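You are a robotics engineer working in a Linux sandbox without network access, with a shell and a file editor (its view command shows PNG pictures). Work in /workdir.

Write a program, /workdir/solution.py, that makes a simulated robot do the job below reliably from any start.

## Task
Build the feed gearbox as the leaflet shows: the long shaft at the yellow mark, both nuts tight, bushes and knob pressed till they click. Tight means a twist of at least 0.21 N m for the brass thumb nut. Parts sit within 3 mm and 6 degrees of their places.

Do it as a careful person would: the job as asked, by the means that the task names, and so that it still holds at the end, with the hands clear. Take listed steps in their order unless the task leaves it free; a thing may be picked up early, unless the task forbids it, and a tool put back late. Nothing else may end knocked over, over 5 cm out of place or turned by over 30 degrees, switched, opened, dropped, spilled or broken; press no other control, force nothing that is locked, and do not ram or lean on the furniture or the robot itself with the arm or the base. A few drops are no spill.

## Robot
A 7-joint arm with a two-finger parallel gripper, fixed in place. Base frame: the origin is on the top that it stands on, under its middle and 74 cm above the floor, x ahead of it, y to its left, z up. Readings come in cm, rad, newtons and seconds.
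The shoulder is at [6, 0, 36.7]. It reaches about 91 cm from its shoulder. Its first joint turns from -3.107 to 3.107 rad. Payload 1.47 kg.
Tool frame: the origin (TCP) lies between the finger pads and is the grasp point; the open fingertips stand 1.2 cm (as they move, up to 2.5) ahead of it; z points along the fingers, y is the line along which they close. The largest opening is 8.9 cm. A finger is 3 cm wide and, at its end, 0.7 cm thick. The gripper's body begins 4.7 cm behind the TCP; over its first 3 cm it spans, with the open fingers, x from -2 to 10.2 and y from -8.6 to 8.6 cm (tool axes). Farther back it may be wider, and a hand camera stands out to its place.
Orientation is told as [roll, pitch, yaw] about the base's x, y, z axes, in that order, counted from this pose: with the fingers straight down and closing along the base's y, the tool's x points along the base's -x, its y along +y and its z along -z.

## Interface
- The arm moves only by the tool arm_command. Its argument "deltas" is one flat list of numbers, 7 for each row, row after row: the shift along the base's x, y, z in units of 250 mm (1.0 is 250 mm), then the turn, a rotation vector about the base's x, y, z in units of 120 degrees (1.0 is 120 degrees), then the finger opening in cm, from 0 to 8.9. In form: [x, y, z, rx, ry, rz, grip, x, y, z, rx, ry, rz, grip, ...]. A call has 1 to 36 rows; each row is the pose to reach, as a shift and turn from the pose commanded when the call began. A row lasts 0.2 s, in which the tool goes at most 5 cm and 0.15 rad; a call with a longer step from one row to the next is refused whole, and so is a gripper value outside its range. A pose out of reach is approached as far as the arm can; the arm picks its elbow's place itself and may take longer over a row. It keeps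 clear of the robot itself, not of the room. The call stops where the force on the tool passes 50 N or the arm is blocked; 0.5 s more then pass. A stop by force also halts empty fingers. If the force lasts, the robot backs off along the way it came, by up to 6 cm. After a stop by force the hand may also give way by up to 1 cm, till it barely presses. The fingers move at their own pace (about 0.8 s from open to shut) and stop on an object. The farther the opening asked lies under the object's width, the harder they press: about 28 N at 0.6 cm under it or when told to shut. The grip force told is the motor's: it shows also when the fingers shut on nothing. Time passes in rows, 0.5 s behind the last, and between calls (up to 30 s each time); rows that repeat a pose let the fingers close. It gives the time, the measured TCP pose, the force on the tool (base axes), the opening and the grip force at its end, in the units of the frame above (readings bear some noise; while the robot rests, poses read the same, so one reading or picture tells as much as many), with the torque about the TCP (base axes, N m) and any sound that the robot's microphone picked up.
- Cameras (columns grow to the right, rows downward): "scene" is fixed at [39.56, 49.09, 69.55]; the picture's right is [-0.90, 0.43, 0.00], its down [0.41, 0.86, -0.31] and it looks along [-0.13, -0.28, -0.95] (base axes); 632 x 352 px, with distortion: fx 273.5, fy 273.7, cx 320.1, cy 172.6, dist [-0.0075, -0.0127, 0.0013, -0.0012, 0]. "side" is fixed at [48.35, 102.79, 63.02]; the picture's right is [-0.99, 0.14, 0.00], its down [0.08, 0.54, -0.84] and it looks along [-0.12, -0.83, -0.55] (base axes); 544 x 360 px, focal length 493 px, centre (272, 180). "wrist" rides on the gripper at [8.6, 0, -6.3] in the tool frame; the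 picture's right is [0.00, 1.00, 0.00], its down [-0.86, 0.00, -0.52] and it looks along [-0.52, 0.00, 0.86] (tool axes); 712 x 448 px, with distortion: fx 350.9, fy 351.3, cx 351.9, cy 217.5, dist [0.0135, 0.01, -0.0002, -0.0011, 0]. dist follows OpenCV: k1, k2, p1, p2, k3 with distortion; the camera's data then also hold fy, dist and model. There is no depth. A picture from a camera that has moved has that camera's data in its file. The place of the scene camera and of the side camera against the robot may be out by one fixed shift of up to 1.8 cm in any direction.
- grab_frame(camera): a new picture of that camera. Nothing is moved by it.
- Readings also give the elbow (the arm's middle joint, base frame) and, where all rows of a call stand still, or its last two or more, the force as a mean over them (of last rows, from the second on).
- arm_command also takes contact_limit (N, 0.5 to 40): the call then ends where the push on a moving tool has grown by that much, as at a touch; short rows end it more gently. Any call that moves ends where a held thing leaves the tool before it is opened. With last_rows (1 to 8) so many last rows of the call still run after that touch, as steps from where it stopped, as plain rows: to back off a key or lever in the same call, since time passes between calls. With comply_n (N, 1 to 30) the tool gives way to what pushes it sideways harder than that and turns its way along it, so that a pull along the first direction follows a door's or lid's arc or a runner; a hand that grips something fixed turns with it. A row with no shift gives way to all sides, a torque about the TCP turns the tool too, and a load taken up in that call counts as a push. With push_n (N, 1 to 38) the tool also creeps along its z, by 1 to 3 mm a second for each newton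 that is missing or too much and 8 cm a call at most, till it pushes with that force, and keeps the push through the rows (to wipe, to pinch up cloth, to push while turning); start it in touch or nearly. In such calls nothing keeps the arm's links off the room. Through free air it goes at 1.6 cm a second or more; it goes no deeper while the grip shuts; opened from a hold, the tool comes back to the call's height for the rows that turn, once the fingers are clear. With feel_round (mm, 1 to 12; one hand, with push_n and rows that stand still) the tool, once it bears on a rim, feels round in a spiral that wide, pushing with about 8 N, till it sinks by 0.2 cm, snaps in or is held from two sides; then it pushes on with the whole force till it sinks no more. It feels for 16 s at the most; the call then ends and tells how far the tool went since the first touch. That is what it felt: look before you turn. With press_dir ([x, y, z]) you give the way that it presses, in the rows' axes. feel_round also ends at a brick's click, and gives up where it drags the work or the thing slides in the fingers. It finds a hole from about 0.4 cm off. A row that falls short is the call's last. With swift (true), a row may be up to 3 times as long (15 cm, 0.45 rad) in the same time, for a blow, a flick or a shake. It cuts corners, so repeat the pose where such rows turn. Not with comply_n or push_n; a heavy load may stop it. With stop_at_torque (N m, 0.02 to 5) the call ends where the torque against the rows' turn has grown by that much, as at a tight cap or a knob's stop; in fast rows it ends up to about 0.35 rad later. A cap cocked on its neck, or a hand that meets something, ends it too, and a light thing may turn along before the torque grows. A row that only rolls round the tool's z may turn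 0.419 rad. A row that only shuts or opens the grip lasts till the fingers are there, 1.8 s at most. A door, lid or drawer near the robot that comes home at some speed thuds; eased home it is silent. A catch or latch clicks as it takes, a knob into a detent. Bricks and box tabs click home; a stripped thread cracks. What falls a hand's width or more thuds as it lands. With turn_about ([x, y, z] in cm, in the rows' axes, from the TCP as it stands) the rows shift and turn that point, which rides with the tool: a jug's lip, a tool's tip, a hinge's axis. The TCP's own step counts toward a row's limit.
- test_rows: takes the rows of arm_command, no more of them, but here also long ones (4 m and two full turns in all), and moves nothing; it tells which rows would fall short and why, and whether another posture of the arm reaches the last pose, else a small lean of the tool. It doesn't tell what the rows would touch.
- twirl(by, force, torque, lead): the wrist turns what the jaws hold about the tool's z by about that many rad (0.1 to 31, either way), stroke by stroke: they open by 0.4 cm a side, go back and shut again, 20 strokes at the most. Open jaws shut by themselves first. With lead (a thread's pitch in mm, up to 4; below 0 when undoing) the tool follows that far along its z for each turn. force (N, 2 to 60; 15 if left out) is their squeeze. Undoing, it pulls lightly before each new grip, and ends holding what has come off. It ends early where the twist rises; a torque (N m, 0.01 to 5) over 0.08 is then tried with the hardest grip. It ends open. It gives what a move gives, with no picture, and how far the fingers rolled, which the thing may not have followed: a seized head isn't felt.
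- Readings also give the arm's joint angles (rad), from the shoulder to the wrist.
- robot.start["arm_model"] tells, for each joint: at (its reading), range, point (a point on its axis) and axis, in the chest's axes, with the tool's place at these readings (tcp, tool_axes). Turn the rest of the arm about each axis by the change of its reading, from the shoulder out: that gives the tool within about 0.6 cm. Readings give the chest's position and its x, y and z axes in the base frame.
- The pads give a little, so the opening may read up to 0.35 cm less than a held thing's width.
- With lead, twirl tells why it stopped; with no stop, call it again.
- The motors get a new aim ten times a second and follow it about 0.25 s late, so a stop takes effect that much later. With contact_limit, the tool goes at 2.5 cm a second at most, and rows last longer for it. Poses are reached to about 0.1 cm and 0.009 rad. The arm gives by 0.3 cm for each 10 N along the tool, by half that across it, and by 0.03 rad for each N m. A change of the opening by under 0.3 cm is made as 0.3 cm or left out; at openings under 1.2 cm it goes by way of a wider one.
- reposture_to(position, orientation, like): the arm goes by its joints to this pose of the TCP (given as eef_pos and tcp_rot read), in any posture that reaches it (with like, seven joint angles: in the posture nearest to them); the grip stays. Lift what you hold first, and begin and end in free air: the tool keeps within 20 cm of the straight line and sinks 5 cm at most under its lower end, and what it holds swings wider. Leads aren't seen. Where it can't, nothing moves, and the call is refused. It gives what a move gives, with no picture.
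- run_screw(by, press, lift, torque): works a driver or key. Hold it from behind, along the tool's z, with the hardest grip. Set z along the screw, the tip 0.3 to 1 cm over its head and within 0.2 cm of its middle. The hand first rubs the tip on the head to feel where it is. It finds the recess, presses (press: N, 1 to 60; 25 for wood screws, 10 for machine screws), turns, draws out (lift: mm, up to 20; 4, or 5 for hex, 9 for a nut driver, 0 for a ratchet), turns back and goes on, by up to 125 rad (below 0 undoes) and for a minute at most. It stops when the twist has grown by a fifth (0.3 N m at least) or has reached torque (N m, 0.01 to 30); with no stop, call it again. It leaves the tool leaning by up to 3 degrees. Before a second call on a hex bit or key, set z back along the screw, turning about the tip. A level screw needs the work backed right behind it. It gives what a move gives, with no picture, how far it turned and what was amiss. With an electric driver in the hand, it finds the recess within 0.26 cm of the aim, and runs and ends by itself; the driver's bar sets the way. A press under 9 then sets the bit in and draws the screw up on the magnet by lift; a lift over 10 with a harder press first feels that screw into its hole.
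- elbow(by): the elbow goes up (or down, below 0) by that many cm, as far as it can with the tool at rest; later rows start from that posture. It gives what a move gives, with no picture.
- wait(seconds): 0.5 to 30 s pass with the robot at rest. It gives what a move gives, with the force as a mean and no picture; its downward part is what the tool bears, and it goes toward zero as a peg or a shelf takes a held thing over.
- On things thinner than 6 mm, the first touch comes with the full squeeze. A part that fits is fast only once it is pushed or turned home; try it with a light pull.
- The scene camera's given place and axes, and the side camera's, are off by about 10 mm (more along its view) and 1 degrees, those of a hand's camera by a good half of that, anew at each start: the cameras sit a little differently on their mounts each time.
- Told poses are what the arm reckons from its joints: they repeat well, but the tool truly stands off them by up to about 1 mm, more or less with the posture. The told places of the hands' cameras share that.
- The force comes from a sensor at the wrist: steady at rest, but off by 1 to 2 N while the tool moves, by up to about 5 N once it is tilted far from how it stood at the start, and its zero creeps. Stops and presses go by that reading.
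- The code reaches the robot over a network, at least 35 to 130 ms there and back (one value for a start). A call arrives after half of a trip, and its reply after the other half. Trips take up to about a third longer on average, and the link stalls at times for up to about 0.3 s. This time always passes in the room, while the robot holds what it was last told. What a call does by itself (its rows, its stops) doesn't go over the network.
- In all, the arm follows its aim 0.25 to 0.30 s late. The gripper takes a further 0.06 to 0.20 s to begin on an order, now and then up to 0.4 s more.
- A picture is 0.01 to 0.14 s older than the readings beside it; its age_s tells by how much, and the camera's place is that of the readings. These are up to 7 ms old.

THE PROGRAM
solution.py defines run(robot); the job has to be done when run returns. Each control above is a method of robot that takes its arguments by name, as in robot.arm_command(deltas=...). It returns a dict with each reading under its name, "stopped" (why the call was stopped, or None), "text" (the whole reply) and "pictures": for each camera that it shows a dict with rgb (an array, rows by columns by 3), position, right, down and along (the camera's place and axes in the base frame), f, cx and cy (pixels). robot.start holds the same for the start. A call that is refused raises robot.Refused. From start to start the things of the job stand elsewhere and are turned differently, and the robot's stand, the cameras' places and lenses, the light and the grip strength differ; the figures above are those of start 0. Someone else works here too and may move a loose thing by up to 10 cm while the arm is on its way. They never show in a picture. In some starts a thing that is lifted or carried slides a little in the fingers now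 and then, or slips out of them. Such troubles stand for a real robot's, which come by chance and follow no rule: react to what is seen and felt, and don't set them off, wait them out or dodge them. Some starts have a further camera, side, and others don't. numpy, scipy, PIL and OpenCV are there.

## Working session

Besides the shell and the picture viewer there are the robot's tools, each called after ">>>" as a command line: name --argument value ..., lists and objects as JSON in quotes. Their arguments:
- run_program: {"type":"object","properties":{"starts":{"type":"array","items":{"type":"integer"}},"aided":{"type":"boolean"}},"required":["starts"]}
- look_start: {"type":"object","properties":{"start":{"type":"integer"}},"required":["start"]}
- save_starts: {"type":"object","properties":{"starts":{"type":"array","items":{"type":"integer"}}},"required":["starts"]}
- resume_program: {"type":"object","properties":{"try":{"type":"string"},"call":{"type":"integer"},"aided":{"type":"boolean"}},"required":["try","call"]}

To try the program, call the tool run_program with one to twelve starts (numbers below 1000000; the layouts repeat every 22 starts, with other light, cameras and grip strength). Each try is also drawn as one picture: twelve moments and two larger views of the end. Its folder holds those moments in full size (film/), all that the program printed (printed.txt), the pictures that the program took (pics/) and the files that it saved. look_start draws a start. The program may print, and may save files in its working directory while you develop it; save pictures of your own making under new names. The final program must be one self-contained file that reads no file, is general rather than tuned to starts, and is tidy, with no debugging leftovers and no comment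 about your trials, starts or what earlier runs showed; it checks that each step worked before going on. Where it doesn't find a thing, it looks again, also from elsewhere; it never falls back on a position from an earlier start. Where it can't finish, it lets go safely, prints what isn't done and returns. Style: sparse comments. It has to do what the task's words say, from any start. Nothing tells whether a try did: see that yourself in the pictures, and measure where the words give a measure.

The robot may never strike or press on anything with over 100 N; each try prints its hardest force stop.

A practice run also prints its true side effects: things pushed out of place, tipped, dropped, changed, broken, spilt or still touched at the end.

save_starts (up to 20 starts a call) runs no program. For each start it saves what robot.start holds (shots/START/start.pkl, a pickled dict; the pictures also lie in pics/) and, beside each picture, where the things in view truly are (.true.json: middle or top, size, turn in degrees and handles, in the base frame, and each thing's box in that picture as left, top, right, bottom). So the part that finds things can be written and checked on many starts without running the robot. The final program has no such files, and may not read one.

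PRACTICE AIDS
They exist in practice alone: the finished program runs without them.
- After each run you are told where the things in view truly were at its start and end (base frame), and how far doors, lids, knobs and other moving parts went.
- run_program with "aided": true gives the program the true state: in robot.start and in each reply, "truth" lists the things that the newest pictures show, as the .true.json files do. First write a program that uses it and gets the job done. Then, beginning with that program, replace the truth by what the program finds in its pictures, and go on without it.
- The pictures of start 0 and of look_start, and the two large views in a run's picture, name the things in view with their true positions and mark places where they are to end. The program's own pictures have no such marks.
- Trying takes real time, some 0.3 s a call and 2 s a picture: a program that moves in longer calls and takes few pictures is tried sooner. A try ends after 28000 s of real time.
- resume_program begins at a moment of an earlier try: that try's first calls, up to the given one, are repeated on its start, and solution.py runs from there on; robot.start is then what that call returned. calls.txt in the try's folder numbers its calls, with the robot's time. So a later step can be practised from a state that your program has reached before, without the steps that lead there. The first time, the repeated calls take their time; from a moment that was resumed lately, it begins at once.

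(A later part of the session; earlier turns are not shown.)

```bash
cd /workdir && cat src/c_parts.py
```

```text
@dataclass(eq=False)
class Kind:
    """A part as rings (radius, from, to) stacked on its axis, or as a bar (half length, half width, height)."""
    name: str
    colour: int
    rings: tuple = ()
    bore: float = 0.0
    teeth: int = 0
    bar: tuple = ()
    holes: tuple = ()
    pegs: tuple = ()

    @property
    def height(self):
        return self.bar[2] if self.bar else max(ring[2] for ring in self.rings)

    @property
    def widest(self):
        return max(self.rings)

    @property
    def middle(self):
        return UP * self.height / 2

    @property
    def radius(self):
        """Of the sphere round the part."""
        return math.hypot(self.bar[0] if self.bar else self.widest[0], self.height / 2)

    @property
    def reversible(self):
        return bool(self.bar or self.teeth) or len(self.rings) == 1

    def solids(self, pose):
        if self.bar:
            return [solid(pose, *self.bar[:2], 0, 0, self.height)] + [
                solid(pose @ upright(x, 0), 0, 0, radius, 0, top) for x in self.pegs for radius, top in PEG]
        return [solid(pose, 0, 0, radius, low, high) for radius, low, high in self.rings]

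    @cached_property
    def hull(self):
        return np.vstack([corners(shape, 0) for shape in self.solids(ORIGIN)])

    def bottom(self, pose):
        return pose(self.hull)[:, 2].min()

    @cached_property
    def outline(self):
        """Edge points and their tangents."""
        loops = []
        if self.bar:
            x, y, z = self.bar
            corner = 1.2 if self.colour == BLUE else 0.1
            a = np.linspace(0, PI / 2, 5)
            loops.append(np.vstack([(np.c_[np.cos(a), np.sin(a), 0 * a] * corner) @ yawed(i * PI / 2).T
                                    + [u * (x - corner), v * (y - corner), z]
                                    for i, (u, v) in enumerate([(1, 1), (-1, 1), (-1, -1), (1, -1)])]))
            loops += [circle(16) * radius + [at, 0, z] for at, radius in self.holes]
        elif self.teeth:
            tip, _, top = self.widest
            flank = np.array([(tip - 0.55, 0.14, top), (tip - 0.3, 0.16, top), (tip, 0.06, top)])
            tooth = np.vstack([flank * [1, -1, 1], flank[::-1]])
            loops.append(np.vstack([tooth @ yawed(2 * PI * i / self.teeth).T for i in range(self.teeth)]))
            loops.append(circle(24) * 1.1 + [0, 0, self.height])
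            loops += [circle(6) @ yawed(PI / 6).T * self.bore / math.cos(PI / 6) + [0, 0, self.height - 0.1]]
        else:
            loops += [circle(40) * radius + [0, 0, z] for radius, low, high in self.rings for z in (low, high)]
            loops += [circle(24) * self.bore + [0, 0, z] for z in (0, self.height) if self.bore]
        points, tangents = [], []
        for loop in loops:
            for a, b in zip(loop, np.roll(loop, -1, 0)):
                count = max(1, round(norm(b - a) / (0.35 if self.bar else 0.18)))
                points += [a + (b - a) * (i + 0.5) / count for i in range(count)]
                tangents += [(b - a) / norm(b - a)] * count
        return np.array(points), np.array(tangents)

    def edges(self, pose, view):
        """The edge points that the view shows, and their tangents, in the part's axes."""
        (points, tangents), eye = self.outline, pose.local(view.camera.p)
        if self.bar or self.teeth:
            points = points if eye[2] > 0 else points * [1, 1, -1] + 2 * self.middle
        else:
            for radius, low, high in self.rings:
                spread = math.acos(min(1, radius / max(norm(eye[:2]), 1e-6)))
                for a in math.atan2(eye[1], eye[0]) + np.array([-spread, spread]) if spread > 0.8 else []:
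                    side = [(radius * math.cos(a), radius * math.sin(a), z) for z in np.arange(low + 0.1, high, 0.18)]
                    points, tangents = np.vstack([points, side]), np.vstack([tangents, [UP] * len(side)])
            rays = (eye - points) / norm(eye - points)[:, None]
            path = points[:, None] + rays[:, None] * np.arange(0.1, 4, 0.1)[:, None]
            far, z = norm(path[..., :2]), path[..., 2]
            hidden = np.any([(far < radius - 0.02) & (z > low + 0.01) & (z < high - 0.01)
                             for radius, low, high in self.rings], axis=(0, 2))
            points, tangents = points[~hidden], tangents[~hidden]
        seen = view.sees(pose(points))
        return points[seen], tangents[seen]


BUSH = Kind('bush', COPPER, ((0.76, 0, 1.67), (1.19, 1.67, 2.27)), 0.51)
WASHER = Kind('washer', COPPER, ((1.2, 0.04, 0.4),), 0.52)
SPACER = Kind('spacer', BRASS, ((1.0, 0.03, 1.58),), 0.68)
NUT = Kind('thumb nut', BRASS, ((0.8, 0, 0.48), (1.38, 0.48, 1.48)), 0.44)
KNOB = Kind('knob', RED, ((1.04, 0, 1.45), (1.48, 1.45, 2.58)))
SMALL_GEAR = Kind('small gear', GREY, ((1.72, 0.2, 1.4), (1.1, 0, 1.6)), 0.58, 12)
LARGE_GEAR = Kind('large gear', GREY, ((2.7, 0.2, 1.4), (1.1, 0, 1.6)), 0.58, 20)
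SHORT_SHAFT = Kind('short shaft', GREY, ((0.48, 0.08, 2.28), (0.59, 2.28, 5.32), (0.39, 5.32, 6.55), (0.24, 6.55, 6.9)))
LONG_SHAFT = Kind('long shaft', GREY, ((0.48, 0.08, 2.28), (0.59, 2.28, 5.32), (0.39, 5.32, 8.65), (0.24, 8.65, 9.0)))
BRIDGE = Kind('bridge', BLUE, bar=(9.97, 1.48, 0.97), holes=((A, 0.48), (B, 0.48), (C, 0.48), (8.5, 0.44), (-8.5, 0.44)))
RACK = Kind('shaft rack', WOOD, bar=(7.14, 1.8, 2.2))
STRIP = Kind('washer strip', WOOD, bar=(8.3, 2.8, 0.9), pegs=(-5.5, 0, 5.5))
PEG = ((0.85, 1.9), (0.38, 2.5))
SHAFTS = (SHORT_SHAFT, LONG_SHAFT)
SOCKETS = {RACK: ((0, 0.6, LONG_SHAFT), (-4.8, 0.6, SHORT_SHAFT), (4.8, 0.6, SHORT_SHAFT)),
           STRIP: tuple((x, 1.9, WASHER) for x in STRIP.pegs)}


def edge_score(kind, poses, views):
    """How well the pictures' edges bear the part out at each of some nearby poses, from 0 to 1."""
    middle = poses[len(poses) // 2]
    places, turns = np.array([pose.p for pose in poses]), np.array([pose.R.T for pose in poses])
    total, count = np.zeros(len(poses)), 0
    for view in views:
        points, tangents = kind.edges(middle, view)
        if len(points):
            pixels = view.project(points @ turns + places[:, None])
            along = view.project((points + 0.02 * tangents) @ turns + places[:, None]) - pixels
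            along /= np.maximum(norm(along), 1e-9)[..., None]
            du, dv = (view.sample(slope, pixels) for slope in view.slopes)
            across = norm(du * along[..., 1:] - dv * along[..., :1]) - norm(du * along[..., :1] + dv * along[..., 1:])
            total += (np.maximum(across, 0) / (abs(across) + 0.35)).sum(1)
            count += len(points)
    return total / max(count, len(kind.outline[0]) / 4)


def fit(kind, pose, views, moves):
    """Searches the moves (shift, turn about the part's middle, first step as a share) for the best edges."""
    moves = [(np.asarray(shift, float), np.asarray(turn, float), share) for shift, turn, share in moves]
    shifts, turns = (np.array([move[i] for move in moves]) for i in (0, 1))
    steps, middle = np.array([move[2] for move in moves]), kind.middle
    axes = [np.linspace(-1, 1, 2 * round(1 / step) + 1) for step in steps]
    for _ in range(5):
        grid = np.stack(np.meshgrid(*axes, indexing='ij'), -1).reshape(-1, len(moves))
        poses = [Pose(pose(middle) + shift - R @ middle, R)
                 for shift, R in zip(grid @ shifts, rot(grid @ turns) @ pose.R)]
        scores = edge_score(kind, poses, views)
        pose, steps = poses[int(scores.argmax())], steps / 2
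        axes = [np.array([-step, 0, step]) for step in steps]
    return pose, float(scores.max())


def slide(direction, reach, step=0.08):
    return np.asarray(direction) * reach, np.zeros(3), step / reach


def spin(axis, reach, step):
    return np.zeros(3), np.asarray(axis) * reach, step / reach


def fit_standing(kind, pose, views, reach):
    moves = [slide([1, 0, 0], reach), slide([0, 1, 0], reach)]
    if kind.bar:
        moves.append(spin(UP, 2 * DEG, 0.7 * DEG))
    elif kind.teeth:
        moves.append(spin(UP, PI / kind.teeth, PI / kind.teeth / 4))
    return fit(kind, pose, views, moves)


def fit_held(kind, hold, view, reach):
    """Between the pads a part can only slide along them and swivel about the line they close on."""
    pose, across = view.tool @ hold, view.tool.R[:, 1]
    sight = pose(kind.middle) - view.camera.p
    sideways = np.cross(across, sight) / norm(np.cross(across, sight))
    swivel = 0.3 if kind.bar or kind.height > 5 else 1
    pose, score = fit(kind, pose, [view], [
        slide(sideways, reach, 0.05), slide(np.cross(sideways, across), reach, 0.15), slide(across, 0.05, 0.05),
        spin(across, reach * 30 * DEG, 3 * DEG * swivel)])
    return view.tool.inverse() @ pose, score


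def face_flat(gear, pose, view):
    """The gear's pose turned by whole teeth, so that a flat of its bore faces along x."""
    x, y = np.mgrid[-1:1.01:0.025, -1:1.01:0.025]
    face = view.sample(np.sqrt(view.rgb.mean(2) + 10), view.project(pose(np.dstack([x, y, 0 * x + gear.height]))))
    along_x, along_y = np.gradient(ndimage.gaussian_filter(face, 2))
    slope = (along_x + 1j * along_y)[abs(np.hypot(x, y) - 0.6) < 0.28]
    flat = np.angle((abs(slope) ** 2 * np.exp(6j * np.angle(slope))).sum()) / 6
    turns = np.arange(gear.teeth // 2) * 2 * PI / gear.teeth
    return pose @ upright(0, 0, 0, turns[abs(wrap(turns - flat, PI / 3)).argmin()])


def attitudes(kind):
    """Turns that sample the ways in which a part can come to lie."""
    step = 0.5 / kind.radius
    if kind.bar:
        leans = [(0, 0), (0, 0.08), (0, -0.08), (0.35, 0), (-0.35, 0), (PI / 2, 0)]
        return [yawed(yaw) @ rot([*lean, 0]) for yaw in np.arange(0, PI, step) for lean in leans]
    top = PI / 2 if kind.reversible else PI
    leans = np.linspace(0, top, 1 + round(top / step)) if kind.radius < 3.4 else np.array([0, 65, 78, 90, 102, 115]) * DEG
    return [yawed(yaw) @ rot([0, lean, 0]) for lean in leans
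            for yaw in np.linspace(0, 2 * PI, max(1, round(2 * PI * math.sin(lean) / step)), endpoint=False)]


class Matcher:
    """Slides a part's colour and edges over a view, to score many places of its middle at once."""

    def __init__(self, kind, view, spot, places):
        self.kind, self.view, self.middle = kind, view, view.project(spot)
        self.scale = 7 * norm(view.camera.p - spot) / view.focal[0]
        self.half = int(8.5 * kind.radius) + 4
        self.places = (view.project(places) - self.middle) * self.scale
        spare = int(abs(self.places).max()) + 2
        self.places += spare
        slope = view.slopes[0] + 1j * view.slopes[1]
        edges = (slope ** 2).sum(2) / (norm(abs(slope)) + 0.35) ** 2
        own = view.colours[..., kind.colour] + 0.3 * (1 - view.colours.sum(2))
        if kind.colour in (BRASS, COPPER):
            own += 0.5 * view.colours[..., BRASS + COPPER - kind.colour]
        image = cv2.GaussianBlur(np.float32(np.dstack([own, edges.real, edges.imag])), (0, 0), 0.6 / self.scale)
        side = np.arange(-spare - self.half, spare + self.half + 1) / self.scale
        self.window = view.sample(image, self.middle + np.dstack(np.meshgrid(side, side)))

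    def pixels(self, points):
        return np.clip(np.int32((self.view.project(points) - self.middle) * self.scale + self.half + 0.5), 0, 2 * self.half)

    def scores(self, pose):
        mask = np.zeros((2 * self.half + 1,) * 2, np.float32)
        for shape in self.kind.solids(pose):
            cv2.fillConvexPoly(mask, cv2.convexHull(self.pixels(corners(shape, -0.05))), 1)
        halo, edges = cv2.dilate(mask, None, iterations=2) - mask, np.zeros(mask.shape, complex)
        points, tangents = self.kind.edges(pose, self.view)
        along = (self.view.project(pose(points + 0.02 * tangents)) - self.view.project(pose(points))) @ [1, 1j]
        np.add.at(edges, tuple(self.pixels(pose(points)).T[::-1]), -np.exp(2j * np.angle(along)) * 2 / (len(points) + 10))
        template = np.float32(np.dstack([mask / mask.sum() - halo / halo.sum(), edges.real, edges.imag]))
        return self.view.sample(cv2.matchTemplate(self.window, template, cv2.TM_CCORR), self.places)


def recognise(kind, spot, places, views):
    """The score and the pose, in any attitude and with its middle near one of the places, that fit the views best."""
    matchers, rough = [Matcher(kind, view, spot, places) for view in views], []
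    for R in attitudes(kind):
        pose = Pose(spot - R @ kind.middle, R)
        above = kind.bottom(pose) + places[:, 2] - spot[2] > -0.15
        scores = np.mean([matcher.scores(pose) for matcher in matchers], 0) * above
        rough.append((scores.max(), pose.moved(places[scores.argmax()] - spot)))
    fine, tried = [], []
    for likeness, pose in sorted(rough, key=lambda entry: -entry[0]):
        if len(tried) < 6 and all(pose.R[:, 2] @ other.R[:, 2] < 0.9 for other in tried):
            tried.append(pose)
            pose, score = refine(kind, pose, views)
            fine.append((score + 0.5 * likeness + 2 * min(0, kind.bottom(pose) + 0.1), pose))
    return max(fine, key=lambda entry: entry[0])


def refine(kind, pose, views):
    turn = 0.2 / kind.radius
    moves = [slide(axis, 0.12, 0.12) for axis in np.eye(3)] + [spin(axis, turn, turn) for axis in pose.R.T[:2]]
    if kind.teeth:
        pose = fit(kind, pose, views, [spin(pose.R[:, 2], PI / kind.teeth, PI / kind.teeth / 4)])[0]
    if kind.teeth or kind.bar:
        moves.append(spin(pose.R[:, 2], turn / 2, turn / 2))
    return fit(kind, pose, views, moves)


class Plan:
    """The bench from above, as the views' colours at some heights."""
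    STEP = 0.125

    def __init__(self, views, pose, half_x, half_y):
        self.views, self.levels = views, {}
        x, y = np.meshgrid(np.arange(-half_x, half_x, self.STEP), np.arange(-half_y, half_y, self.STEP))
        self.points = pose(np.dstack([x, y, 0 * x]))

    def level(self, z):
        if z not in self.levels:
            points = self.points + z * UP
            total = np.zeros(points.shape[:2] + (len(CHROMA),), np.float32)
            for view in self.views:
                weight = (view.camera.p[2] / norm(view.camera.p - points)) ** 8
                total += view.sample(view.colours, view.project(points)) * np.float32(weight[..., None])
            self.levels[z] = total / (total.sum(2, keepdims=True) + 1e-9)
        return self.levels[z]

    def ring(self, image, inner, outer):
        n = int(outer / self.STEP) + 1
        far = np.hypot(*np.mgrid[-n:n + 1, -n:n + 1]) * self.STEP
        kernel = ((far >= inner) & (far <= outer)).astype(np.float32)
        return cv2.filter2D(image, -1, kernel / kernel.sum())

    def round_parts(self, kind):
        radius, _, top = kind.widest
        level = self.level(2.3 if top > 2 else 1.5)
        own = level[..., kind.colour]
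        solid = radius - (0.6 if kind.teeth else 0.08)
        score = self.ring(own, kind.bore + 0.08, solid) - self.ring(own, radius + 0.15, radius + 0.5)
        if kind.teeth:
            score -= abs(self.ring(own, radius - 0.4, radius) - 0.55) * 0.7
        elif kind.bore:
            score -= 0.6 * self.ring(own, 0, kind.bore - 0.15)
        score *= np.minimum(self.ring(level[..., MAT], radius + 0.3, radius + 1.2) / 0.25, 1)
        peaks = (score > 0.25) & (score == ndimage.maximum_filter(score, 17))
        return [(float(value), upright(*point[:2])) for value, point in zip(score[peaks], self.points[peaks])]

    def bars(self, kind):
        x, y, top = kind.bar
        level = self.level(2.3 if top > 2 else 1.0)
        own = level[..., WOOD] + level[..., COPPER] if kind.colour == WOOD else level[..., BLUE]
        own, mat = (cv2.resize(image, None, fx=0.5, fy=0.5, interpolation=cv2.INTER_AREA)
                    for image in (own, level[..., MAT]))
        n = int((x + 1.5) / self.STEP / 2)
        v, u = np.mgrid[-n:n + 1, -n:n + 1] * self.STEP * 2
        best = (0.0, None)
        across = self.points[0, 1] - self.points[0, 0]
        for angle in np.arange(0, PI, 3 * DEG):
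            c, s = math.cos(angle), math.sin(angle)
            out = np.maximum(abs(u * c + v * s) - x, abs(v * c - u * s) - y)
            inner, outer = (np.float32(mask) / mask.sum() for mask in (out < 0, (out > 0.2) & (out < 1)))
            score = cv2.filter2D(own, -1, inner - outer) * np.minimum(cv2.filter2D(mat, -1, outer) / 0.3, 1)
            _, value, _, (i, j) = cv2.minMaxLoc(score)
            if value > best[0]:
                place = self.points[2 * j:2 * j + 2, 2 * i:2 * i + 2].mean((0, 1))
                best = value, upright(*place[:2], 0, angle + math.atan2(across[1], across[0]))
        return [best] if best[0] > 0.45 else []

    def find(self, kind):
        return sorted(self.bars(kind) if kind.bar else self.round_parts(kind), key=lambda found: -found[0])
```

```bash
cd /workdir && cat src/d_bench.py src/e_arm.py
```

```text
@dataclass(eq=False)
class Part:
    kind: Kind
    pose: Pose
    fitted: bool = False
    home: 'Part' = None
    stray: bool = False
    hemmed_in: int = 0

    @property
    def standing(self):
        return self.pose.R[2, 2] > 0.9999

    def solids(self):
        return self.kind.solids(self.pose)


def solid(pose, half_x, half_y, radius, low, high):
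    """A box with rounded uprights; with no half sides, a cylinder."""
    return Pose(pose(0, 0, (low + high) / 2), pose.R), np.array([half_x, half_y, (high - low) / 2]), radius


def outside(local, half, radius):
    out = abs(local) - half
    side = norm(np.maximum(out[..., :2], 0)) + np.minimum(out[..., :2].max(-1), 0) - radius
    return np.hypot(np.maximum(side, 0), np.maximum(out[..., 2], 0)) + np.minimum(np.maximum(side, out[..., 2]), 0)


def distance(points, shape):
    return outside(shape[0].local(points), *shape[1:])


def corners(shape, margin):
    pose, half, radius = shape
    ring = circle(16) @ yawed(PI / 16).T
    ring = ring * (radius + margin) + np.sign(ring) * half
    return pose(np.vstack([ring - UP * half, ring + UP * (half + margin)]))


ORIGIN = upright(0, 0)
POLE = solid(upright(-10, 18), 0, 0, 3.5, 10, 150)
STAND = [solid(upright(0, 4.5), 14.2, 18, 0, 6, 10.5), solid(ORIGIN, 0, 0, 11.8, 0, 6),
         solid(upright(*SHOULDER[:2]), 0, 0, 7, 10, 44), POLE]


def housing_solids(pose):
    return [solid(pose, 11.7, 3.6, 0.5, 0, 0.9), solid(pose, 9.4, 2.7, 0.9, 0, PLATE_Z)] + [
        solid(pose @ upright(x, 0), 0, 0, radius, 0, top) for x in STUDS for radius, top in ((1.0, 7.05), (0.4, 8.7))]


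def nearest(views, point):
    return sorted((view for view in views if view.sees(point)), key=lambda view: norm(view.camera.p - point))[:3]


def leaning_board(views, rim, facing):
    """The foot, the length and the lean of a printed board, such as the leaflet, among a footprint's rim points."""
    best = []
    for yaw in np.arange(0, 2 * PI, DEG):
        depth = (rim - facing) @ yawed(yaw)[:, 1]
        for level in np.arange(max(depth.min(), 0), min(depth.min() + 3, depth.max()), 0.5):
            near = abs(depth - level) < 0.6
            if near.sum() > len(best):
                best, foot = rim[near], upright(*rim[near].mean(0)[:2], 0, yaw)
    if len(best) < 20:
        return None
    ends = np.percentile(foot.local(best)[:, 0], [0, 100])
    x, up = np.meshgrid(np.arange(ends[0] + 1, ends[1] - 1, 0.25), np.arange(1, 16, 0.25))
    shades = [cv2.GaussianBlur(view.rgb[..., 0], (0, 0), 2.5) for view in views]

    def unlikeness(lean, shift=0.0, turn=0.0):
        face = (foot @ upright(0, shift, 0, turn))(np.dstack([x, up * math.sin(lean), up * math.cos(lean)]))
        looks = [(view.sample(shade, view.project(face)), view.sees(face)) for view, shade in zip(views, shades)]
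        return -np.mean([np.corrcoef(a[s & t], b[s & t])[0, 1] for (a, s), (b, t) in combinations(looks, 2)
                         if (s & t).mean() > 0.12] or 0)

    first = np.array([min(np.arange(4, 50, 3) * DEG, key=unlikeness), 0, 0])
    simplex = first + np.diag([0.05, -0.5, 0.02, 0])[:, :3]
    best = minimize(lambda x: unlikeness(*x), first, method='Nelder-Mead',
                    options=dict(initial_simplex=simplex, maxfev=60))
    lean, shift, turn = best.x
    return (foot @ upright(0, shift, 0, turn), ends, lean) if best.fun < -0.6 and lean > 0.1 else None


class Bench:
    """What stands where: the housing, the parts, and the heights of all other things."""
    HALF = (50, 36)

    def __init__(self, housing):
        self.housing, self.parts, self.fixtures, self.last_seen = housing, [], [], []
        x, y = np.mgrid[-self.HALF[0]:self.HALF[0] + 1, -self.HALF[1]:self.HALF[1] + 1]
        self.cells = housing(np.dstack([x, y, 0 * x]))
        self.mat = np.zeros(x.shape, bool)
        self.set_heights(np.zeros(x.shape))

    def set_heights(self, heights):
        self.heights = heights
        taken = np.arange(45) < heights[..., None]
        self.room = ndimage.distance_transform_edt(~taken) - 0.8 if taken.any() else np.full(taken.shape, 99.0)

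    def solids(self, but=None):
        return STAND + housing_solids(self.housing) + [
            shape for part in self.parts + self.fixtures if part is not but for shape in part.solids()]

    def carve(self, views):
        """Space is free where some view sees the mat, or a known thing, through it."""
        voxels = self.cells[:, :, None] + UP * (np.arange(32)[:, None] + 0.5)
        free, seen = np.zeros(voxels.shape[:3], bool), np.zeros(self.mat.shape, bool)
        for view in views:
            clear = np.uint8(view.colours[..., MAT] > 0.5) * 255
            self.mat |= view.sample(clear, view.project(self.cells)) > 200
            for shape in self.solids()[len(STAND):]:
                cv2.fillConvexPoly(clear, cv2.convexHull(np.int32(view.project(corners(shape, 0.5)))), 255)
            free |= view.sample(clear, view.project(voxels)) > 200
            seen |= view.sample(view.colours, view.project(self.cells)).sum(2) > 0.99
        top, square = np.zeros(self.mat.shape, np.uint8), np.ones((3, 3))
        self.mat = ndimage.binary_opening(self.mat, square)
        cv2.fillConvexPoly(top, cv2.convexHull(np.int32(np.argwhere(self.mat)[:, ::-1])), 1)
        self.top = ndimage.distance_transform_edt(top)
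        taken = seen & ~free[..., 0] & (self.top > 1) & (distance(self.cells + 8 * UP, STAND[0]) > 1.5)
        heights = np.cumprod(~free, 2).sum(2) * ndimage.binary_opening(taken, square)
        labels, count = ndimage.label(heights > 0)
        for own in (labels == i for i in range(1, count + 1)):
            rim = self.cells[own & ~ndimage.binary_erosion(own) & ndimage.binary_dilation(self.mat, iterations=2)]
            board = leaning_board(views, rim, self.housing.p) if len(rim) > 30 else None
            if board:
                foot, ends, lean = board
                x, y, _ = foot.local(self.cells).transpose(2, 0, 1)
                under = own & (x > ends[0] - 4) & (x < ends[1] + 4)
                heights = np.where(under, np.minimum(heights, np.maximum(y / math.tan(lean), 1)), heights)
        self.set_heights(heights)

    def lookup(self, grid, points, order=1):
        index = self.housing.local(points) + [*self.HALF, -0.5]
        return ndimage.map_coordinates(grid, np.moveaxis(index, -1, 0)[:grid.ndim], order=order, mode='nearest')

    def gauge(self, but=None, enough=2.0):
        """A function that tells how far some points stay from everything but one part."""
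        middles, axes, halves, radii = map(np.array, zip(*[(*pose, *size) for pose, *size in self.solids(but)]))

        def clearance(points):
            i, j = np.nonzero(cdist(points, middles) < norm(halves) + radii + enough)
            gaps = outside(np.einsum('nk,nkl->nl', points[i] - middles[j], axes[j]), halves[j], radii[j])
            return min(gaps.min(initial=enough), self.lookup(self.room, points).min())

        return clearance

    def ground(self, points):
        """The height of what something dropped at these points would land on."""
        heights = np.zeros(points.shape[:-1])
        for shape in self.solids():
            top, under = corners(shape, 0)[:, 2].max(), distance(points * [1, 1, 0] + shape[0].p * UP, shape) < 0
            heights[under] = np.maximum(heights[under], top * (top < 9))
        return heights

    def new_things(self, pairs):
        """The outlines of things that have come to lie somewhere, from pairs of a later and an earlier view."""
        grid = self.housing(np.mgrid[-50:50:0.25, -34:30:0.25, 0:1].reshape(3, 400, -1).T)
        grid[..., 2] = self.ground(grid) + 0.6
        votes, voters = np.zeros((2, *grid.shape[:2]))
        for view, before in pairs:
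            new, seen = view.changes(before)
            for shape in (shape for part in self.parts for shape in part.solids()):
                cv2.fillConvexPoly(seen, cv2.convexHull(np.int32(view.project(corners(shape, 0.1)))), 0)
            pixels = view.project(grid)
            votes += view.sample(new * seen, pixels)
            voters += view.sample(seen, pixels)
        share = votes / (voters + 0.5) * (self.lookup(self.room, grid) > -0.5)
        labels, count = ndimage.label(ndimage.binary_closing(ndimage.binary_opening(share > 0.4), iterations=2))
        return [grid[own] for own in sorted((labels == i + 1 for i in range(count)), key=lambda own: -share[own].sum())]

    def open_spots(self, part):
        """Places on the mat with room for a part and the hand, the best first."""
        room = np.min([distance(self.cells, shape) for shape in self.solids(part)], 0)
        room = np.minimum(np.minimum(room, self.top), self.lookup(self.room, self.cells) - 3)
        far = norm(self.cells[..., :2] - SHOULDER[:2])
        cost = -np.minimum(room, 6) + 0.08 * norm(self.cells - self.housing.p) + 0.3 * np.maximum(abs(far - 45) - 12, 0)
        for _ in range(6):
            spot = self.cells.reshape(-1, 3)[cost.argmin()]
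            cost[norm(self.cells - spot) < 6] = math.inf
            yield spot

    def forget(self, part):
        self.parts = [other for other in self.parts if other is not part]
        self.last_seen.append(part.pose(part.kind.middle))

    def locate(self, part, view, reach):
        """Corrects a part's pose from a close view. A shaft is found by its rack."""
        seen = part.home if part.home and part.kind in SHAFTS else part
        pose, score = fit_standing(seen.kind, seen.pose, [view], reach)
        note('locate', seen.kind.name, pose.p - seen.pose.p, rotvec(pose.R @ seen.pose.R.T)[2] / DEG, score)
        if score < (0.22 if part.stray else 0.33 if seen.kind.teeth else 0.42):
            raise Trouble(f'the {part.kind.name} is not where it was')
        shift = pose @ seen.pose.inverse()
        for other in [seen] + [other for other in self.parts if other.home is seen and not other.fitted]:
            other.pose = shift @ other.pose

    def still_there(self, part, views):
        near = nearest(views, part.pose.p)
        score = fit_standing(part.kind, part.pose, near, 0.24)[1] if near else 1
        note('there', part.kind.name, score)
        return score > 0.25

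    def settle(self, kind, pose):
        """A part at a measured pose, set straight where it clearly rests on something flat or in a socket."""
        if kind.reversible and pose.R[2, 2] < 0:
            pose = pose @ Pose(2 * kind.middle, rot([PI, 0, 0]))
        for fixture in self.fixtures:
            for x, z, own in SOCKETS[fixture.kind]:
                socket = fixture.pose @ upright(x, 0, z)
                if (kind is own or {kind, own} == set(SHAFTS)) and norm(socket.p - pose.p) < 0.4 and pose.R[2, 2] > 0.98:
                    return Part(kind, socket, home=fixture)
        middle, axis = pose(kind.middle), pose.R[:, 2]
        for rest in (UP, -UP, axis * [1, 1, 1e-9]):
            R = turned_to(pose.R, rest)
            straight = Pose(middle - R @ kind.middle, R)
            if norm(straight(kind.hull) - pose(kind.hull)).max() < 0.3:
                pose = straight
                break
        gap = kind.bottom(pose) - self.ground(middle[None])[0]
        return Part(kind, pose.moved(-gap * UP * (abs(gap) < 0.25)), stray=True)

    def identify(self, spot, kinds, views):
        """Adds the part that lies near a spot, if it is of one of these kinds."""
        found = []
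        for kind in kinds:
            reach = min(kind.radius, 2.5)
            places = spot + np.mgrid[-reach:reach:0.15, -reach:reach:0.15, -1.2:1.5:0.15].reshape(3, -1).T
            for part in self.parts:
                if norm(part.pose.p - spot) < 14 and not part.fitted:
                    places = places[np.min([distance(places, shape) for shape in part.solids()], 0) > 0]
            if len(places):
                found.append((*recognise(kind, spot, places, views), kind))
        note('identify', self.housing.local(spot), [(k.name, round(float(s), 2)) for s, _, k in found])
        score, pose, kind = max(found, key=lambda entry: entry[0], default=(0, None, None))
        if score > 0.68:
            self.parts.append(self.settle(kind, pose))
            note('stray', kind.name, self.parts[-1].pose.p, math.acos(np.clip(self.parts[-1].pose.R[2, 2], -1, 1)) / DEG, kind.bottom(self.parts[-1].pose))

    def take_stock(self, views, kinds):
        """Finds the parts that stand on the mat. Returns them, the surest first."""
        plan, found = Plan(views, self.housing @ upright(3, 0), 45, 30), []
        for kind in kinds:
            for colour, pose in plan.find(kind)[:6]:
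                pose, edges = fit_standing(kind, pose, nearest(views, pose.p), 0.32)
                found.append((colour * edges / (0.6 if kind.teeth else 1), Part(kind, pose)))
        parts = []
        for score, part in sorted(found, key=lambda entry: -entry[0]):
            taken = housing_solids(self.housing) + [shape for other in self.fixtures + parts for shape in other.solids()]
            if score > 0.32 and all(distance(part.pose(0, 0, 0.5), shape) > 0.5 for shape in taken):
                parts.append(part)
        return parts


def skin(low, high, step):
    """Points on the faces of a box."""
    axes = [np.linspace(a, b, max(2, math.ceil((b - a) / step) + 1)) for a, b in zip(low, high)]
    grid = np.stack(np.meshgrid(*axes), -1).reshape(-1, 3)
    return grid[((grid == low) | (grid == high)).any(1)]


@lru_cache(None)
def hand_points(opening):
    """The outside of the fingers, the gripper, the camera and the wrist, in the tool's axes."""
    finger = skin((-1, 0, 0), (1, 1, 1), 0.34)[:, :2]
    finger = np.unique(finger[(abs(finger[:, 0]) == 1) | (finger[:, 1] % 1 == 0)], axis=0)
    parts = [skin((-3.9, -5.7, -15.5), (3.9, 5.7, -8), 1.5), skin((-2, -5.7, -8), (2, 5.7, -4.7), 0.9),
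             skin((-6, -2, -13), (-3.5, 2, -8), 1.3), skin((3, -2.2, -10.5), (11.5, 2.2, -6), 1.1)]
    parts += [circle(16) * 4.4 - z * UP for z in range(16, 27, 2)]
    for depth in (0, 0.3, 0.6, 1, 1.5, 2, 2.6, 3.2, 3.8, 4.4, 5, 5.7, 6.5, 7.5, 8.5, 10):
        thickness = np.interp(depth, [0, 1, 3.5, 5, 6.5], [0.7, 1.3, 2.0, 3.3, 4.4])
        layer = np.c_[1.5 * finger[:, 0], opening / 2 + thickness * finger[:, 1], np.full(len(finger), -depth)]
        parts += [layer * [1, side, 1] + fingertip(opening) * UP for side in (-1, 1)]
    return np.vstack(parts)


class Kinematics:
    def __init__(self, start):
        model, chest = start['arm_model'], np.array(start['chest position'], float)
        self.at, self.limits = np.array(model['at']), np.array(model['range'])
        self.points, self.axes = np.array(model['point']) + chest, np.array(model['axis'], float)
        self.axes /= norm(self.axes)[:, None]
        self.tool = Pose(np.array(model['tcp']) + chest, np.array(model['tool_axes'], float).T)

    def forward(self, q):
        link, points, axes = ORIGIN, [], []
        for point, axis, turn in zip(self.points, self.axes, rot(self.axes * (q - self.at)[:, None])):
            points.append(link(point))
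            axes.append(link.R @ axis)
            link = link @ Pose(point - turn @ point, turn)
        return link @ self.tool, np.array(points), np.array(axes)

    def solve(self, pose):
        """The joint angles with the elbow upright, or None near a limit or with the arm stretched or leaning back."""
        wrist = pose(0, 0, -24.7)
        if norm(wrist - SHOULDER) > 73:
            return None
        q = np.array([azimuth(wrist), 0.4, 0, 2.0, 0, 0.8, wrap(azimuth(wrist) - pose.yaw - PI)])
        stiff = np.array([0, 0, 9e-4, 0, 1e-6, 0, 0])
        for _ in range(40):
            tool, points, axes = self.forward(q)
            error = np.r_[(pose.p - tool.p) / 20, rotvec(pose.R @ tool.R.T)]
            jacobian = np.r_[np.cross(axes, tool.p - points).T / 20, axes.T]
            step = np.linalg.solve(jacobian.T @ jacobian + np.diag(stiff + 1e-4), jacobian.T @ error - stiff * q)
            q = q + step * min(1, 0.4 / (abs(step).max() + 1e-9))
            if abs(step).max() < 2e-3:
                break
        q[6] = wrap(q[6])
        spare = np.minimum(q - self.limits[:, 0], self.limits[:, 1] - q)
        easy = (spare > [0.1, 0.1, 2.5, 0.08, 1, 0.1, 0.3]).all() and q[1] > -0.7 and q[3] > 0.75
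        return q if easy and norm(error) < 0.005 else None


class Arm:
    def __init__(self, robot):
        self.robot, self.state = robot, robot.start
        self.kinematics = Kinematics(robot.start)
        self.aim, self.opening, self.mount, self.clicked = self.tool, 8.9, np.zeros(6), False

    @property
    def tool(self):
        turn = Rotation.from_euler('xyz', self.state['tcp_rot']).as_matrix()
        return Pose(np.array(self.state['eef_pos'], float), turn @ TOOL_DOWN)

    @property
    def width(self):
        return max(self.state['gripper_width'], 0)

    def call(self, control, aim=None, **arguments):
        """Runs a control. Tells whether it ran to its end."""
        self.state = getattr(self.robot, control)(**arguments)
        self.clicked |= any(line.startswith('heard') and ('snap' in line or 'click' in line)
                            for line in self.state['text'].splitlines())
        through = not self.state['stopped'] and 'out of reach' not in self.state['text']
        self.aim = aim if aim and through else self.tool
        return through

    def rows(self, poses, **options):
        deltas = [np.r_[(pose.p - self.aim.p) / 25, rotvec(pose.R @ self.aim.R.T) / (120 * DEG), self.opening]
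                  for pose in poses]
        aim = None if 'push_n' in options else poses[-1]
        return self.call('arm_command', aim, deltas=np.ravel(deltas).tolist(), **options)

    def move(self, pose, step=2.5, **options):
        start, turn = self.aim, rotvec(pose.R @ self.aim.R.T)
        count = max(1, math.ceil(norm(pose.p - start.p) / step), math.ceil(norm(turn) / 0.1))
        poses = [Pose(start.p + (pose.p - start.p) * share, rot(turn * share) @ start.R)
                 for share in np.linspace(0, 1, count + 1)[1:]] + [pose]
        return all(self.rows(poses[i:i + 36], **options) for i in range(0, len(poses), 36))

    def stay(self, count=2, **options):
        return self.rows([self.aim] * count, **options)

    def grip(self, opening):
        self.opening = float(np.clip(opening, 0, 8.9))
        self.stay(3)

    def jump(self, pose, q):
        angles = Rotation.from_matrix(pose.R @ TOOL_DOWN).as_euler('xyz')
        if not self.call('reposture_to', pose, position=pose.p.tolist(), orientation=angles.tolist(), like=q.tolist()):
            raise Trouble('the arm was stopped on its way')

    def look(self):
        for _ in range(4):
            before = self.tool
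            self.stay()
            if norm(self.tool(CAMERA_IN_TOOL) - before(CAMERA_IN_TOOL)) < 0.15:
                break
        return View(self.robot.grab_frame(camera='wrist')['pictures']['wrist'], self.tool, self.width, self.mount)
```

```bash
cd /workdir && cat src/f_hand.py
```

```text
# For each kind: its width between the pads, and how far above its bottom the fingertips reach.
GRIPS = {BUSH: (2.4, 1.6), WASHER: (2.4, -0.15), SPACER: (2.0, 0.35), NUT: (2.8, 0.42), KNOB: (3.0, 1.2),
         SMALL_GEAR: (3.37, 0.4), LARGE_GEAR: (5.4, 0.4), SHORT_SHAFT: (1.1, 3.2), LONG_SHAFT: (1.1, 3.2),
         BRIDGE: (3.0, 0.25)}
TILTS = np.array([0, 8, -8, 16, -16, 24, -24, 32, -32, 40]) * DEG
STEEP_TILTS = np.array([-37, 46, 52, 57]) * DEG
DETOURS = ((6, 0), (16, 0), (6, 10), (16, 18), (28, 8))
HOVER, RELEASE = 12.5, 0.7
Grip = namedtuple('Grip', 'width waist depth')
Grasp = namedtuple('Grasp', 'grip tool near hover opening')


def cheapest(options):
    """Each option yields its costs one by one while it is checked, and returns a result if it passes."""
    queue = [(0.0, i, option) for i, option in enumerate(options)]
    while queue:
        cost, i, option = heapq.heappop(queue)
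        try:
            heapq.heappush(queue, (cost + next(option), i, option))
        except StopIteration as end:
            if end.value:
                return cost, end.value
    return math.inf, None


def headings(part):
    """The headings at which the pads meet flats, two teeth, or just the round side."""
    kind, yaw, axis = part.kind, part.pose.yaw, part.pose.R[:, 2]
    if kind.bar:
        return math.atan2(*part.pose.R[1::-1, 0]) + np.arange(2) * PI
    if kind.teeth and part.pose.lean < 0.35:
        return yaw + (np.arange(kind.teeth) + 0.5) * 2 * PI / kind.teeth
    if kind in SHAFTS and part.standing:
        return yaw + (np.arange(6) + 0.5) * PI / 3
    turns = np.arange(36) * PI / 18
    return math.atan2(axis[1], axis[0]) * (not part.standing) + turns[abs(np.sin(turns)) * norm(axis[:2]) < 0.2]


def grips(part):
    """Where the pads can bear: on the widest ring and, once a part has fallen over, on any long one."""
    def waist(low, high):
        return np.array([(x, 0, z) for x in (range(-9, 10) if kind.bar else [0]) for z in np.linspace(low, high, 11)])

    kind, (width, reach) = part.kind, GRIPS[part.kind]
    widest = waist(0, kind.height) if kind.bar else waist(*kind.widest[1:])
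    yield Grip(width, widest, widest[:, 2].mean() - reach)
    for radius, low, high in () if part.standing or kind.teeth else sorted(kind.rings)[:-1]:
        if high - low > 1.1:
            yield Grip(2 * radius, waist(low, high), 0.45)


def grasp_pose(part, grip, heading, tilt, offset, deeper):
    axes, thin = tool_axes(heading, tilt), part.kind in (WASHER, *SHAFTS)
    anchor = part.pose(grip.waist.mean(0)) - UP * (grip.depth + deeper)
    tool = Pose(anchor - axes @ [offset - np.clip(tilt / (30 * DEG), -0.8, 0.8), 0, fingertip(grip.width)], axes)
    lowest = min(tool(x, 0, fingertip(grip.width - 0.3))[2] for x in (-1.5, 1.5))
    return tool.moved(UP * max(0, (0.08 if thin else 0.2) - lowest))


def held_as(part, grip, tool):
    """The part's pose in the tool's axes, once the pads have centred it and squared it up."""
    hold, waist = tool.inverse() @ part.pose, grip.waist.mean(0)
    axis = hold.R[:, 2] * [1, 0, 1] / norm(hold.R[::2, 2])
    if part.kind.teeth or (part.kind in SHAFTS and part.standing):
        R = turned_to(hold.R, axis)
    else:
        R = np.c_[np.cross([0, 1, 0], axis), [0, 1, 0], axis]
    return Pose(hold(waist) * [1, 0, 1] - R @ waist, R)


def bite(kind, grip, hold):
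    """How far inside the pads' edges the part is held; nothing if they would meet a wider ring first."""
    x, _, z = hold(grip.waist).T
    wider = [shape for shape in kind.solids(hold) if shape[2] > grip.width / 2 + 0.06]
    if any(distance(hand_points(grip.width), shape).min() < 0.12 for shape in wider):
        return 0
    return np.minimum(1.5 - abs(x), fingertip(grip.width) - z).max()


def sunk(tool, opening):
    """How much higher the hand would have to be to keep off the bench."""
    points = hand_points(opening)
    return (np.minimum(0.04 + 0.15 * (fingertip(opening) - points[:, 2]), 0.8) - tool(points)[:, 2]).max()


def resting(kind, hold, span):
    """The ways to put a held part on the mat, each with its cost: standing, else lying, else upside down."""
    rests = ([(90, 30, 20)] if kind in SHAFTS else [(0, 0, 0)] if kind.bar else
             [(0, 12, 0), (90, 18, 20), (180, 12, 40)] if kind is BUSH else [(0, 18, 0), (90, 12, 20), (180, 12, 40)])
    swivel = math.atan2(-hold.R[0, 2], -hold.R[2, 2])
    for lean, (rest, slack, cost) in product(range(-180, 180, 6), rests):
        tilt = wrap(lean * DEG - swivel)
        off = abs((min(abs(lean), 180 - abs(lean)) if kind.reversible else abs(lean)) - rest)
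        if off <= slack and STEEP_TILTS[0] <= tilt <= STEEP_TILTS[-1]:
            pose = Pose(np.zeros(3), tool_axes(0, tilt) @ hold.R)
            pose = pose.moved(-pose(kind.middle) * [1, 1, 0] - UP * kind.bottom(pose))
            fall = max(0, sunk(pose @ hold.inverse(), span + RELEASE) + 0.01)
            if fall < (1.0 if rest == 90 else 0.3):
                yield cost + 0.2 * off + 3 * max(0, abs(tilt) - 0.4) + 8 * fall, pose.moved(UP * fall)


def wrist_turn(tool):
    return abs(wrap(azimuth(tool.p) - tool.yaw - PI))


class Hand:
    """Plans and makes the arm's moves about the bench."""

    def __init__(self, arm, bench):
        self.arm, self.bench = arm, bench
        self.held, self.hold, self.span, self.missed = None, None, 0.0, []

    def posture(self, tool):
        q = self.arm.kinematics.solve(tool)
        if q is not None:
            joints = self.arm.kinematics.forward(q)[1]
            wrist = min(self.bench.lookup(self.bench.room, joints[4:5])[0], joints[4, 2] - 2,
                        *(distance(joints[4], shape) for shape in STAND))
            if wrist > 6 and distance(joints[2:4], POLE).min() > 6:
                return q
        return None

    def can_follow(self, *tools):
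        """Whether the arm gets along these poses in straight lines without swinging its elbow."""
        halfway = [Pose((a.p + b.p) / 2, a.R) for a, b in zip(tools, tools[1:])]
        return all(q is not None and abs(q[4]) < 0.8 for q in map(self.posture, [*tools, *halfway]))

    def clear_between(self, q0, q1):
        gauge, points = self.bench.gauge(self.held), hand_points(round(self.arm.width, 1))[::3]
        if self.held:
            points = np.vstack([points] + [corners(shape, 0) for shape in Part(self.held.kind, self.hold).solids()])
        shares = np.linspace(0, 1, 6 + int(8 * abs(q1 - q0).max()))
        tools = [self.arm.kinematics.forward(q0 + (q1 - q0) * share)[0] for share in shares]
        lowest = min(tools[0].p[2], tools[-1].p[2]) - 4.5
        return all(tool.p[2] > lowest and gauge(tool(points)) > min(1.5, 0.3 + 8 * min(share, 1 - share))
                   for tool, share in zip(tools[1:-1], shares[1:-1]))

    def route(self, goal):
        """The stops of a clear way by the joints, each with its posture, or None."""
        def detours(pose):
            inward = -yawed(azimuth(pose.p))[:, 0]
            plumb = Pose(pose.p + 10 * UP + np.clip(norm((pose.p - SHOULDER)[:2]) - 45, -10, 20) * inward, tool_axes(pose.yaw))
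            return [pose.moved(up * UP + back * inward) for up, back in DETOURS] + [plumb]

        poses = [self.arm.aim, goal] + detours(self.arm.aim) + detours(goal)
        posture = lru_cache(None)(lambda i: self.posture(poses[i]) if i else np.array(self.arm.state['joint angles']))
        clear = lru_cache(None)(lambda i, j: self.clear_between(posture(i), posture(j)))

        def option(*stops):
            yield sum(10 + norm(poses[i].p - poses[j].p) for i, j in zip((0, *stops), stops))
            if all(posture(i) is not None for i in stops) and all(map(clear, (0, *stops), stops)):
                return [(poses[i], posture(i)) for i in stops]

        first, last = np.arange(2, len(poses)).reshape(2, -1)
        ways = [()] + [(i,) for i in (*first, *last)] + list(product(first, last))
        return cheapest(option(*way, 1) for way in ways)[1]

    def try_travel(self, tool):
        stops = self.route(tool)
        try:
            for stop in stops or ():
                self.arm.jump(*stop)
        except self.arm.robot.Refused:
            return False
        return bool(stops)

    def travel(self, tool):
        if not self.try_travel(tool):
            raise Trouble('there is no clear way for the arm')

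    def look_at(self, target, away, heading=None, pitch=88):
        """A view of the target, from as nearly above as the arm can manage."""
        usual = azimuth(target) + PI if heading is None else heading
        gauge, points = self.bench.gauge(), hand_points(round(self.arm.width, 1))
        options = product((0, -12, 12, -24, 24, -36), (0, 30, -30, 60, -60, 90, -90, 130, -130), away + np.array([0, 6, 14]))
        for lean, turn, far in sorted(options, key=lambda o: abs(o[0]) + 0.15 * abs(o[1]) + 2.5 * o[2]):
            axes = tool_axes(usual + turn * DEG, (pitch + lean - 59) * DEG)
            tool = Pose(target - axes @ (CAMERA_IN_TOOL + far * np.array([-0.52, 0, 0.86])), axes)
            if gauge(tool(points)) > 1.5 and self.posture(tool) is not None and self.try_travel(tool):
                return self.arm.look()
        raise Trouble('there is no place to look from')

    def placing(self, part, hold, span, targets):
        """The cheapest of the targets, each a cost and a pose of the part."""
        gauge = self.bench.gauge(part)

        def option(cost, target):
            tool = target @ hold.inverse()
            yield cost + 0.3 * wrist_turn(tool)
            gap = min(gauge(tool(hand_points(opening))) for opening in (span, span + RELEASE))
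            if gap > 0.12 and sunk(tool, span + RELEASE) <= 0:
                yield 4 * max(0, 0.6 - gap)
                if self.can_follow(tool, tool.moved(UP * (HOVER - target.p[2]))):
                    return target

        return cheapest(option(*target) for target in targets)

    def plan_grasp(self, part, later):
        """The cheapest grasp, or None; `later` gives the cost of what follows from a way of holding the part."""
        kind, gauge, costs = part.kind, self.bench.gauge(part), {}
        levels = part.pose(kind.hull)[:, 2]

        def option(grip, heading, tilt, offset, deeper):
            yield (4 * abs(tilt) + abs(offset) * (0.5 if kind.bar else 2) + 3 * abs(deeper)
                   + 4 * (grip.width < 1))
            tool, width = grasp_pose(part, grip, heading, tilt, offset, deeper), grip.width
            skew = abs(tool.R[:, 1] @ part.pose.R[:, 2])
            if skew > 0.5 or norm(tool(0, 0, -24.7) - SHOULDER) > 71:
                return None
            yield 0.2 * wrist_turn(tool) + 10 * skew + 3 * sum(
                norm(rotvec(tool.R @ old.R.T)) < 0.3 and norm(tool.p - old.p) < 1.5 for old in self.missed)
            hold = held_as(part, grip, tool)
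            key = tuple(np.r_[width, hold.p, hold.R[0]].round(2))
            if key not in costs:
                depth = bite(kind, grip, hold)
                sound = depth > 0.22 and sunk(tool, width) <= 0
                costs[key] = 12 * max(0, 0.55 - depth) + later(hold, width) if sound else math.inf
            if costs[key] == math.inf:
                return None
            yield costs[key]
            gaps = {extra: min(gauge(tool(hand_points(width + extra))), 0.7) for extra in (1.1, 0.6)}
            extra = max(gaps, key=lambda extra: gaps[extra] + 0.5 * extra)
            gap = min(gaps[extra], gauge(tool(hand_points(width))))
            if gap < 0.08:
                return None
            yield 5 * max(0, 0.7 - gap) + 2 * (1.1 - extra)
            low = levels.max() - tool(0, 0, fingertip(width))[2] + 1.2
            back, rest = tool.R[:, 2] / tool.R[2, 2], max(HOVER - levels.min() - low, 0.8)
            for first, second in [(UP, UP), (UP, back)] + [(back, back)] * bool(levels.min() < 0.3):
                path = [tool.moved(first * low + second * rest * share) for share in (0, 0.5, 1)]
                clear = all(gauge(pose(hand_points(width + extra))) > 0.15 for pose in path)
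                if clear and self.can_follow(tool, path[0], path[-1]):
                    return Grasp(grip, tool, path[0], path[-1], width + extra)

        offsets = np.arange(-3, 4) * 1.5 if kind.bar else np.arange(-2, 3) * 0.4 if part.standing else np.arange(-4, 5) * 0.4
        tilts = TILTS if part.standing else np.r_[TILTS, STEEP_TILTS]
        depths = (0, 0.4, -0.28) if part.stray else (0,)
        cost, grasp = cheapest(option(*choice) for choice in product(grips(part), headings(part), tilts, offsets, depths))
        note('plan', cost)
        return grasp

    def shove(self, part):
        """Pushes a part that the fingers can't get round to where it has more room."""
        arm, gauge, points = self.arm, self.bench.gauge(part), hand_points(0)
        hull, middle = part.pose(part.kind.hull), part.pose(part.kind.middle)
        body = hull[hull[:, 2] > hull[:, 2].min() + 0.2]

        def option(bearing, length, turn, aside, level):
            way, across = yawed(bearing).T[:2]
            yield 0.3 * length + abs(aside) + level + 6 * (2 - gauge(body + way * length)) + 3 * sum(
                norm(old.p - middle) < 3 and old.R[:, 0] @ way > 0.8 for old in self.missed)
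            if min(gauge(body + way * far) for far in np.arange(0.5, length)) < min(gauge(body), 0) - 0.1:
                return None
            tip = middle + way * (((hull - middle) @ way).min() - 2) + across * aside
            start = Pose(tip, tool_axes(bearing + turn)).at_height(hull[:, 2].min() + level + fingertip(0))
            end = start.moved(way * (length + 0.5))
            path = [start.moved(way * far) for far in np.arange(0, length + 1)] + [start.moved(UP * z) for z in (2, 5, 9)]
            clear = level < np.ptp(hull[:, 2]) - 0.2 and all(gauge(tool(points)) > 0.12 for tool in path)
            if clear and self.bench.lookup(self.bench.top, end.p[None])[0] > 5 and self.can_follow(path[-1], start, end):
                return path[-1], start, end, Pose(middle, yawed(bearing))

        along = math.atan2(*part.pose.R[1::-1, 2])
        plan = cheapest(option(*choice) for choice in product(
            along + np.arange(24) * PI / 12, (2.5, 5, 9), np.arange(4) * PI / 2, (0, 0.6, -0.6, 1.2, -1.2), (0.15, 0.5, 1.1)))[1]
        if not plan:
            raise Trouble(f'the {part.kind.name} lies where the fingers cannot get at it')
        hover, start, end, tried = plan
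        note('shove', self.bench.housing.local(start.p).round(1), self.bench.housing.local(end.p).round(1))
        self.missed.append(tried)
        arm.grip(0)
        self.travel(hover)
        if arm.move(start, 0.5, contact_limit=4):
            arm.move(end, 0.5, contact_limit=6)
        part.pose = part.pose.moved(arm.aim.p * [1, 1, 0] - start.p * [1, 1, 0])
        self.rise()

    def pick(self, part, grasp):
        arm, width = self.arm, grasp.grip.width
        note('grasp', part.kind.name, grasp.tool.p, grasp.tool.yaw / DEG, math.asin(grasp.tool.R[2, 0]) / DEG, grasp.opening, bite(part.kind, grasp.grip, held_as(part, grasp.grip, grasp.tool)), width)
        tool, near, hover = (part.pose.inverse() @ pose for pose in grasp[1:4])
        self.missed.append(grasp.tool)
        self.travel(grasp.hover)
        arm.grip(grasp.opening)
        if not arm.move(grasp.near, contact_limit=6):
            raise Trouble(f'something is in the way of the {part.kind.name}')
        self.bench.locate(part, arm.look(), 0.32)
        tag('near', part)
        arm.move(part.pose @ near)
        for _ in range(2):
            arm.move(part.pose @ tool, 0.4, contact_limit=4)
            if norm(arm.aim.p - part.pose(tool.p)) < 0.25:
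                break
        else:
            raise Trouble(f'the fingers met something beside the {part.kind.name}')
        arm.grip(width - 0.8)
        if not -0.35 < arm.width - width < 0.25:
            raise Trouble(f'the fingers missed the {part.kind.name}')
        self.held, self.hold, self.span = part, held_as(part, grasp.grip, arm.tool), width
        self.missed.pop()
        tag('gripped', Part(part.kind, arm.tool @ self.hold), arm.look())
        arm.move(part.pose @ near, 1.0)
        arm.move(part.pose @ hover)
        self.check_held()

    def holding(self):
        return self.held and self.arm.width > max(self.span - 0.55, 0.3)

    def check_held(self):
        if not self.holding():
            raise Trouble(f'the {self.held.kind.name} slipped out of the fingers')

    def check_hold(self):
        """Looks whether the part has slid in the fingers."""
        view, kind = self.arm.look(), self.held.kind
        self.check_held()
        tag('held', Part(kind, view.tool @ self.hold))
        hold, score = fit_held(kind, self.hold, view, 0.3)
        note('hold', hold.p - self.hold.p, rotvec(hold.R @ self.hold.R.T)[1] / DEG, score, edge_score(kind, [view.tool @ self.hold], [view])[0])

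    def put(self, pose, step=0.2, limit=6):
        """Takes the held part to a pose, or as far as it goes. Returns the height of its bottom."""
        self.arm.move(pose @ self.hold.inverse(), step, contact_limit=limit)
        self.check_held()
        return (self.arm.tool @ self.hold).p[2]

    def sink(self, pose, z):
        """Lowers the held part till it stays caught or rests at about z."""
        last, height = math.inf, self.put(pose.at_height(z - 0.3), limit=3)
        while z + 0.1 < height < last - 0.1:
            last, height = height, self.put(pose.at_height(z - 0.3))
        note('sink', z, height, self.bench.housing.local((self.arm.tool @ self.hold).p)[:2])
        return height

    def seat(self, pose, z, nudges):
        """Lowers the part to z. Where it catches, it is lifted and tried with the nudges for that height."""
        level, attempt = math.inf, pose
        while (height := self.sink(attempt, z)) > z + 0.5:
            if height < level - 0.3:
                level, pose, ways = height, attempt, iter(nudges(height))
            nudge = next(ways, None)
            if not nudge:
                return None
            self.put(attempt.at_height(height + 0.2))
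            attempt = nudge(pose)
            self.put(attempt.at_height(height + 0.2))
        return attempt

    def bring(self, targets, z):
        """Carries the held part to height z over the best target that can be reached, if any."""
        for _ in range(4):
            target = self.placing(self.held, self.hold, self.span, targets)[1]
            if target and self.try_travel(target.at_height(HOVER) @ self.hold.inverse()):
                self.put(target.at_height(z), 2, 8)
                return target
            targets = [other for other in targets if target and other[1] is not target]
        return None

    def let_go(self):
        self.arm.grip(self.arm.width + RELEASE)
        self.held = None
        self.rise()

    def rise(self):
        arm = self.arm
        arm.move(arm.aim.moved(UP * 1.5), 0.75)
        tops = [arm.aim.moved(way * max(HOVER + 2.5 - arm.aim.p[2], 0)) for way in (UP, arm.aim.R[:, 2] / arm.aim.R[2, 2])]
        arm.move(next((top for top in tops if self.can_follow(arm.aim, top)), arm.aim))

    def press(self, top, heading):
        """Presses on a point with the closed fingertips till something clicks."""
        arm = self.arm
        tool = Pose(top + UP * fingertip(0), tool_axes(heading))
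        arm.grip(0)
        self.travel(tool.moved(UP * max(HOVER - top[2], 3)))
        arm.move(tool.moved(UP * 1.2), contact_limit=8)
        arm.move(tool.moved(UP * -0.3), 0.15, contact_limit=3)
        note('touch', arm.tool.p[2] - tool.p[2])
        for force in (15, 25, 32, 38):
            if not arm.clicked:
                arm.stay(5, push_n=force)
        note('pressed', arm.tool.p[2] - tool.p[2], arm.clicked)
        self.rise()
```

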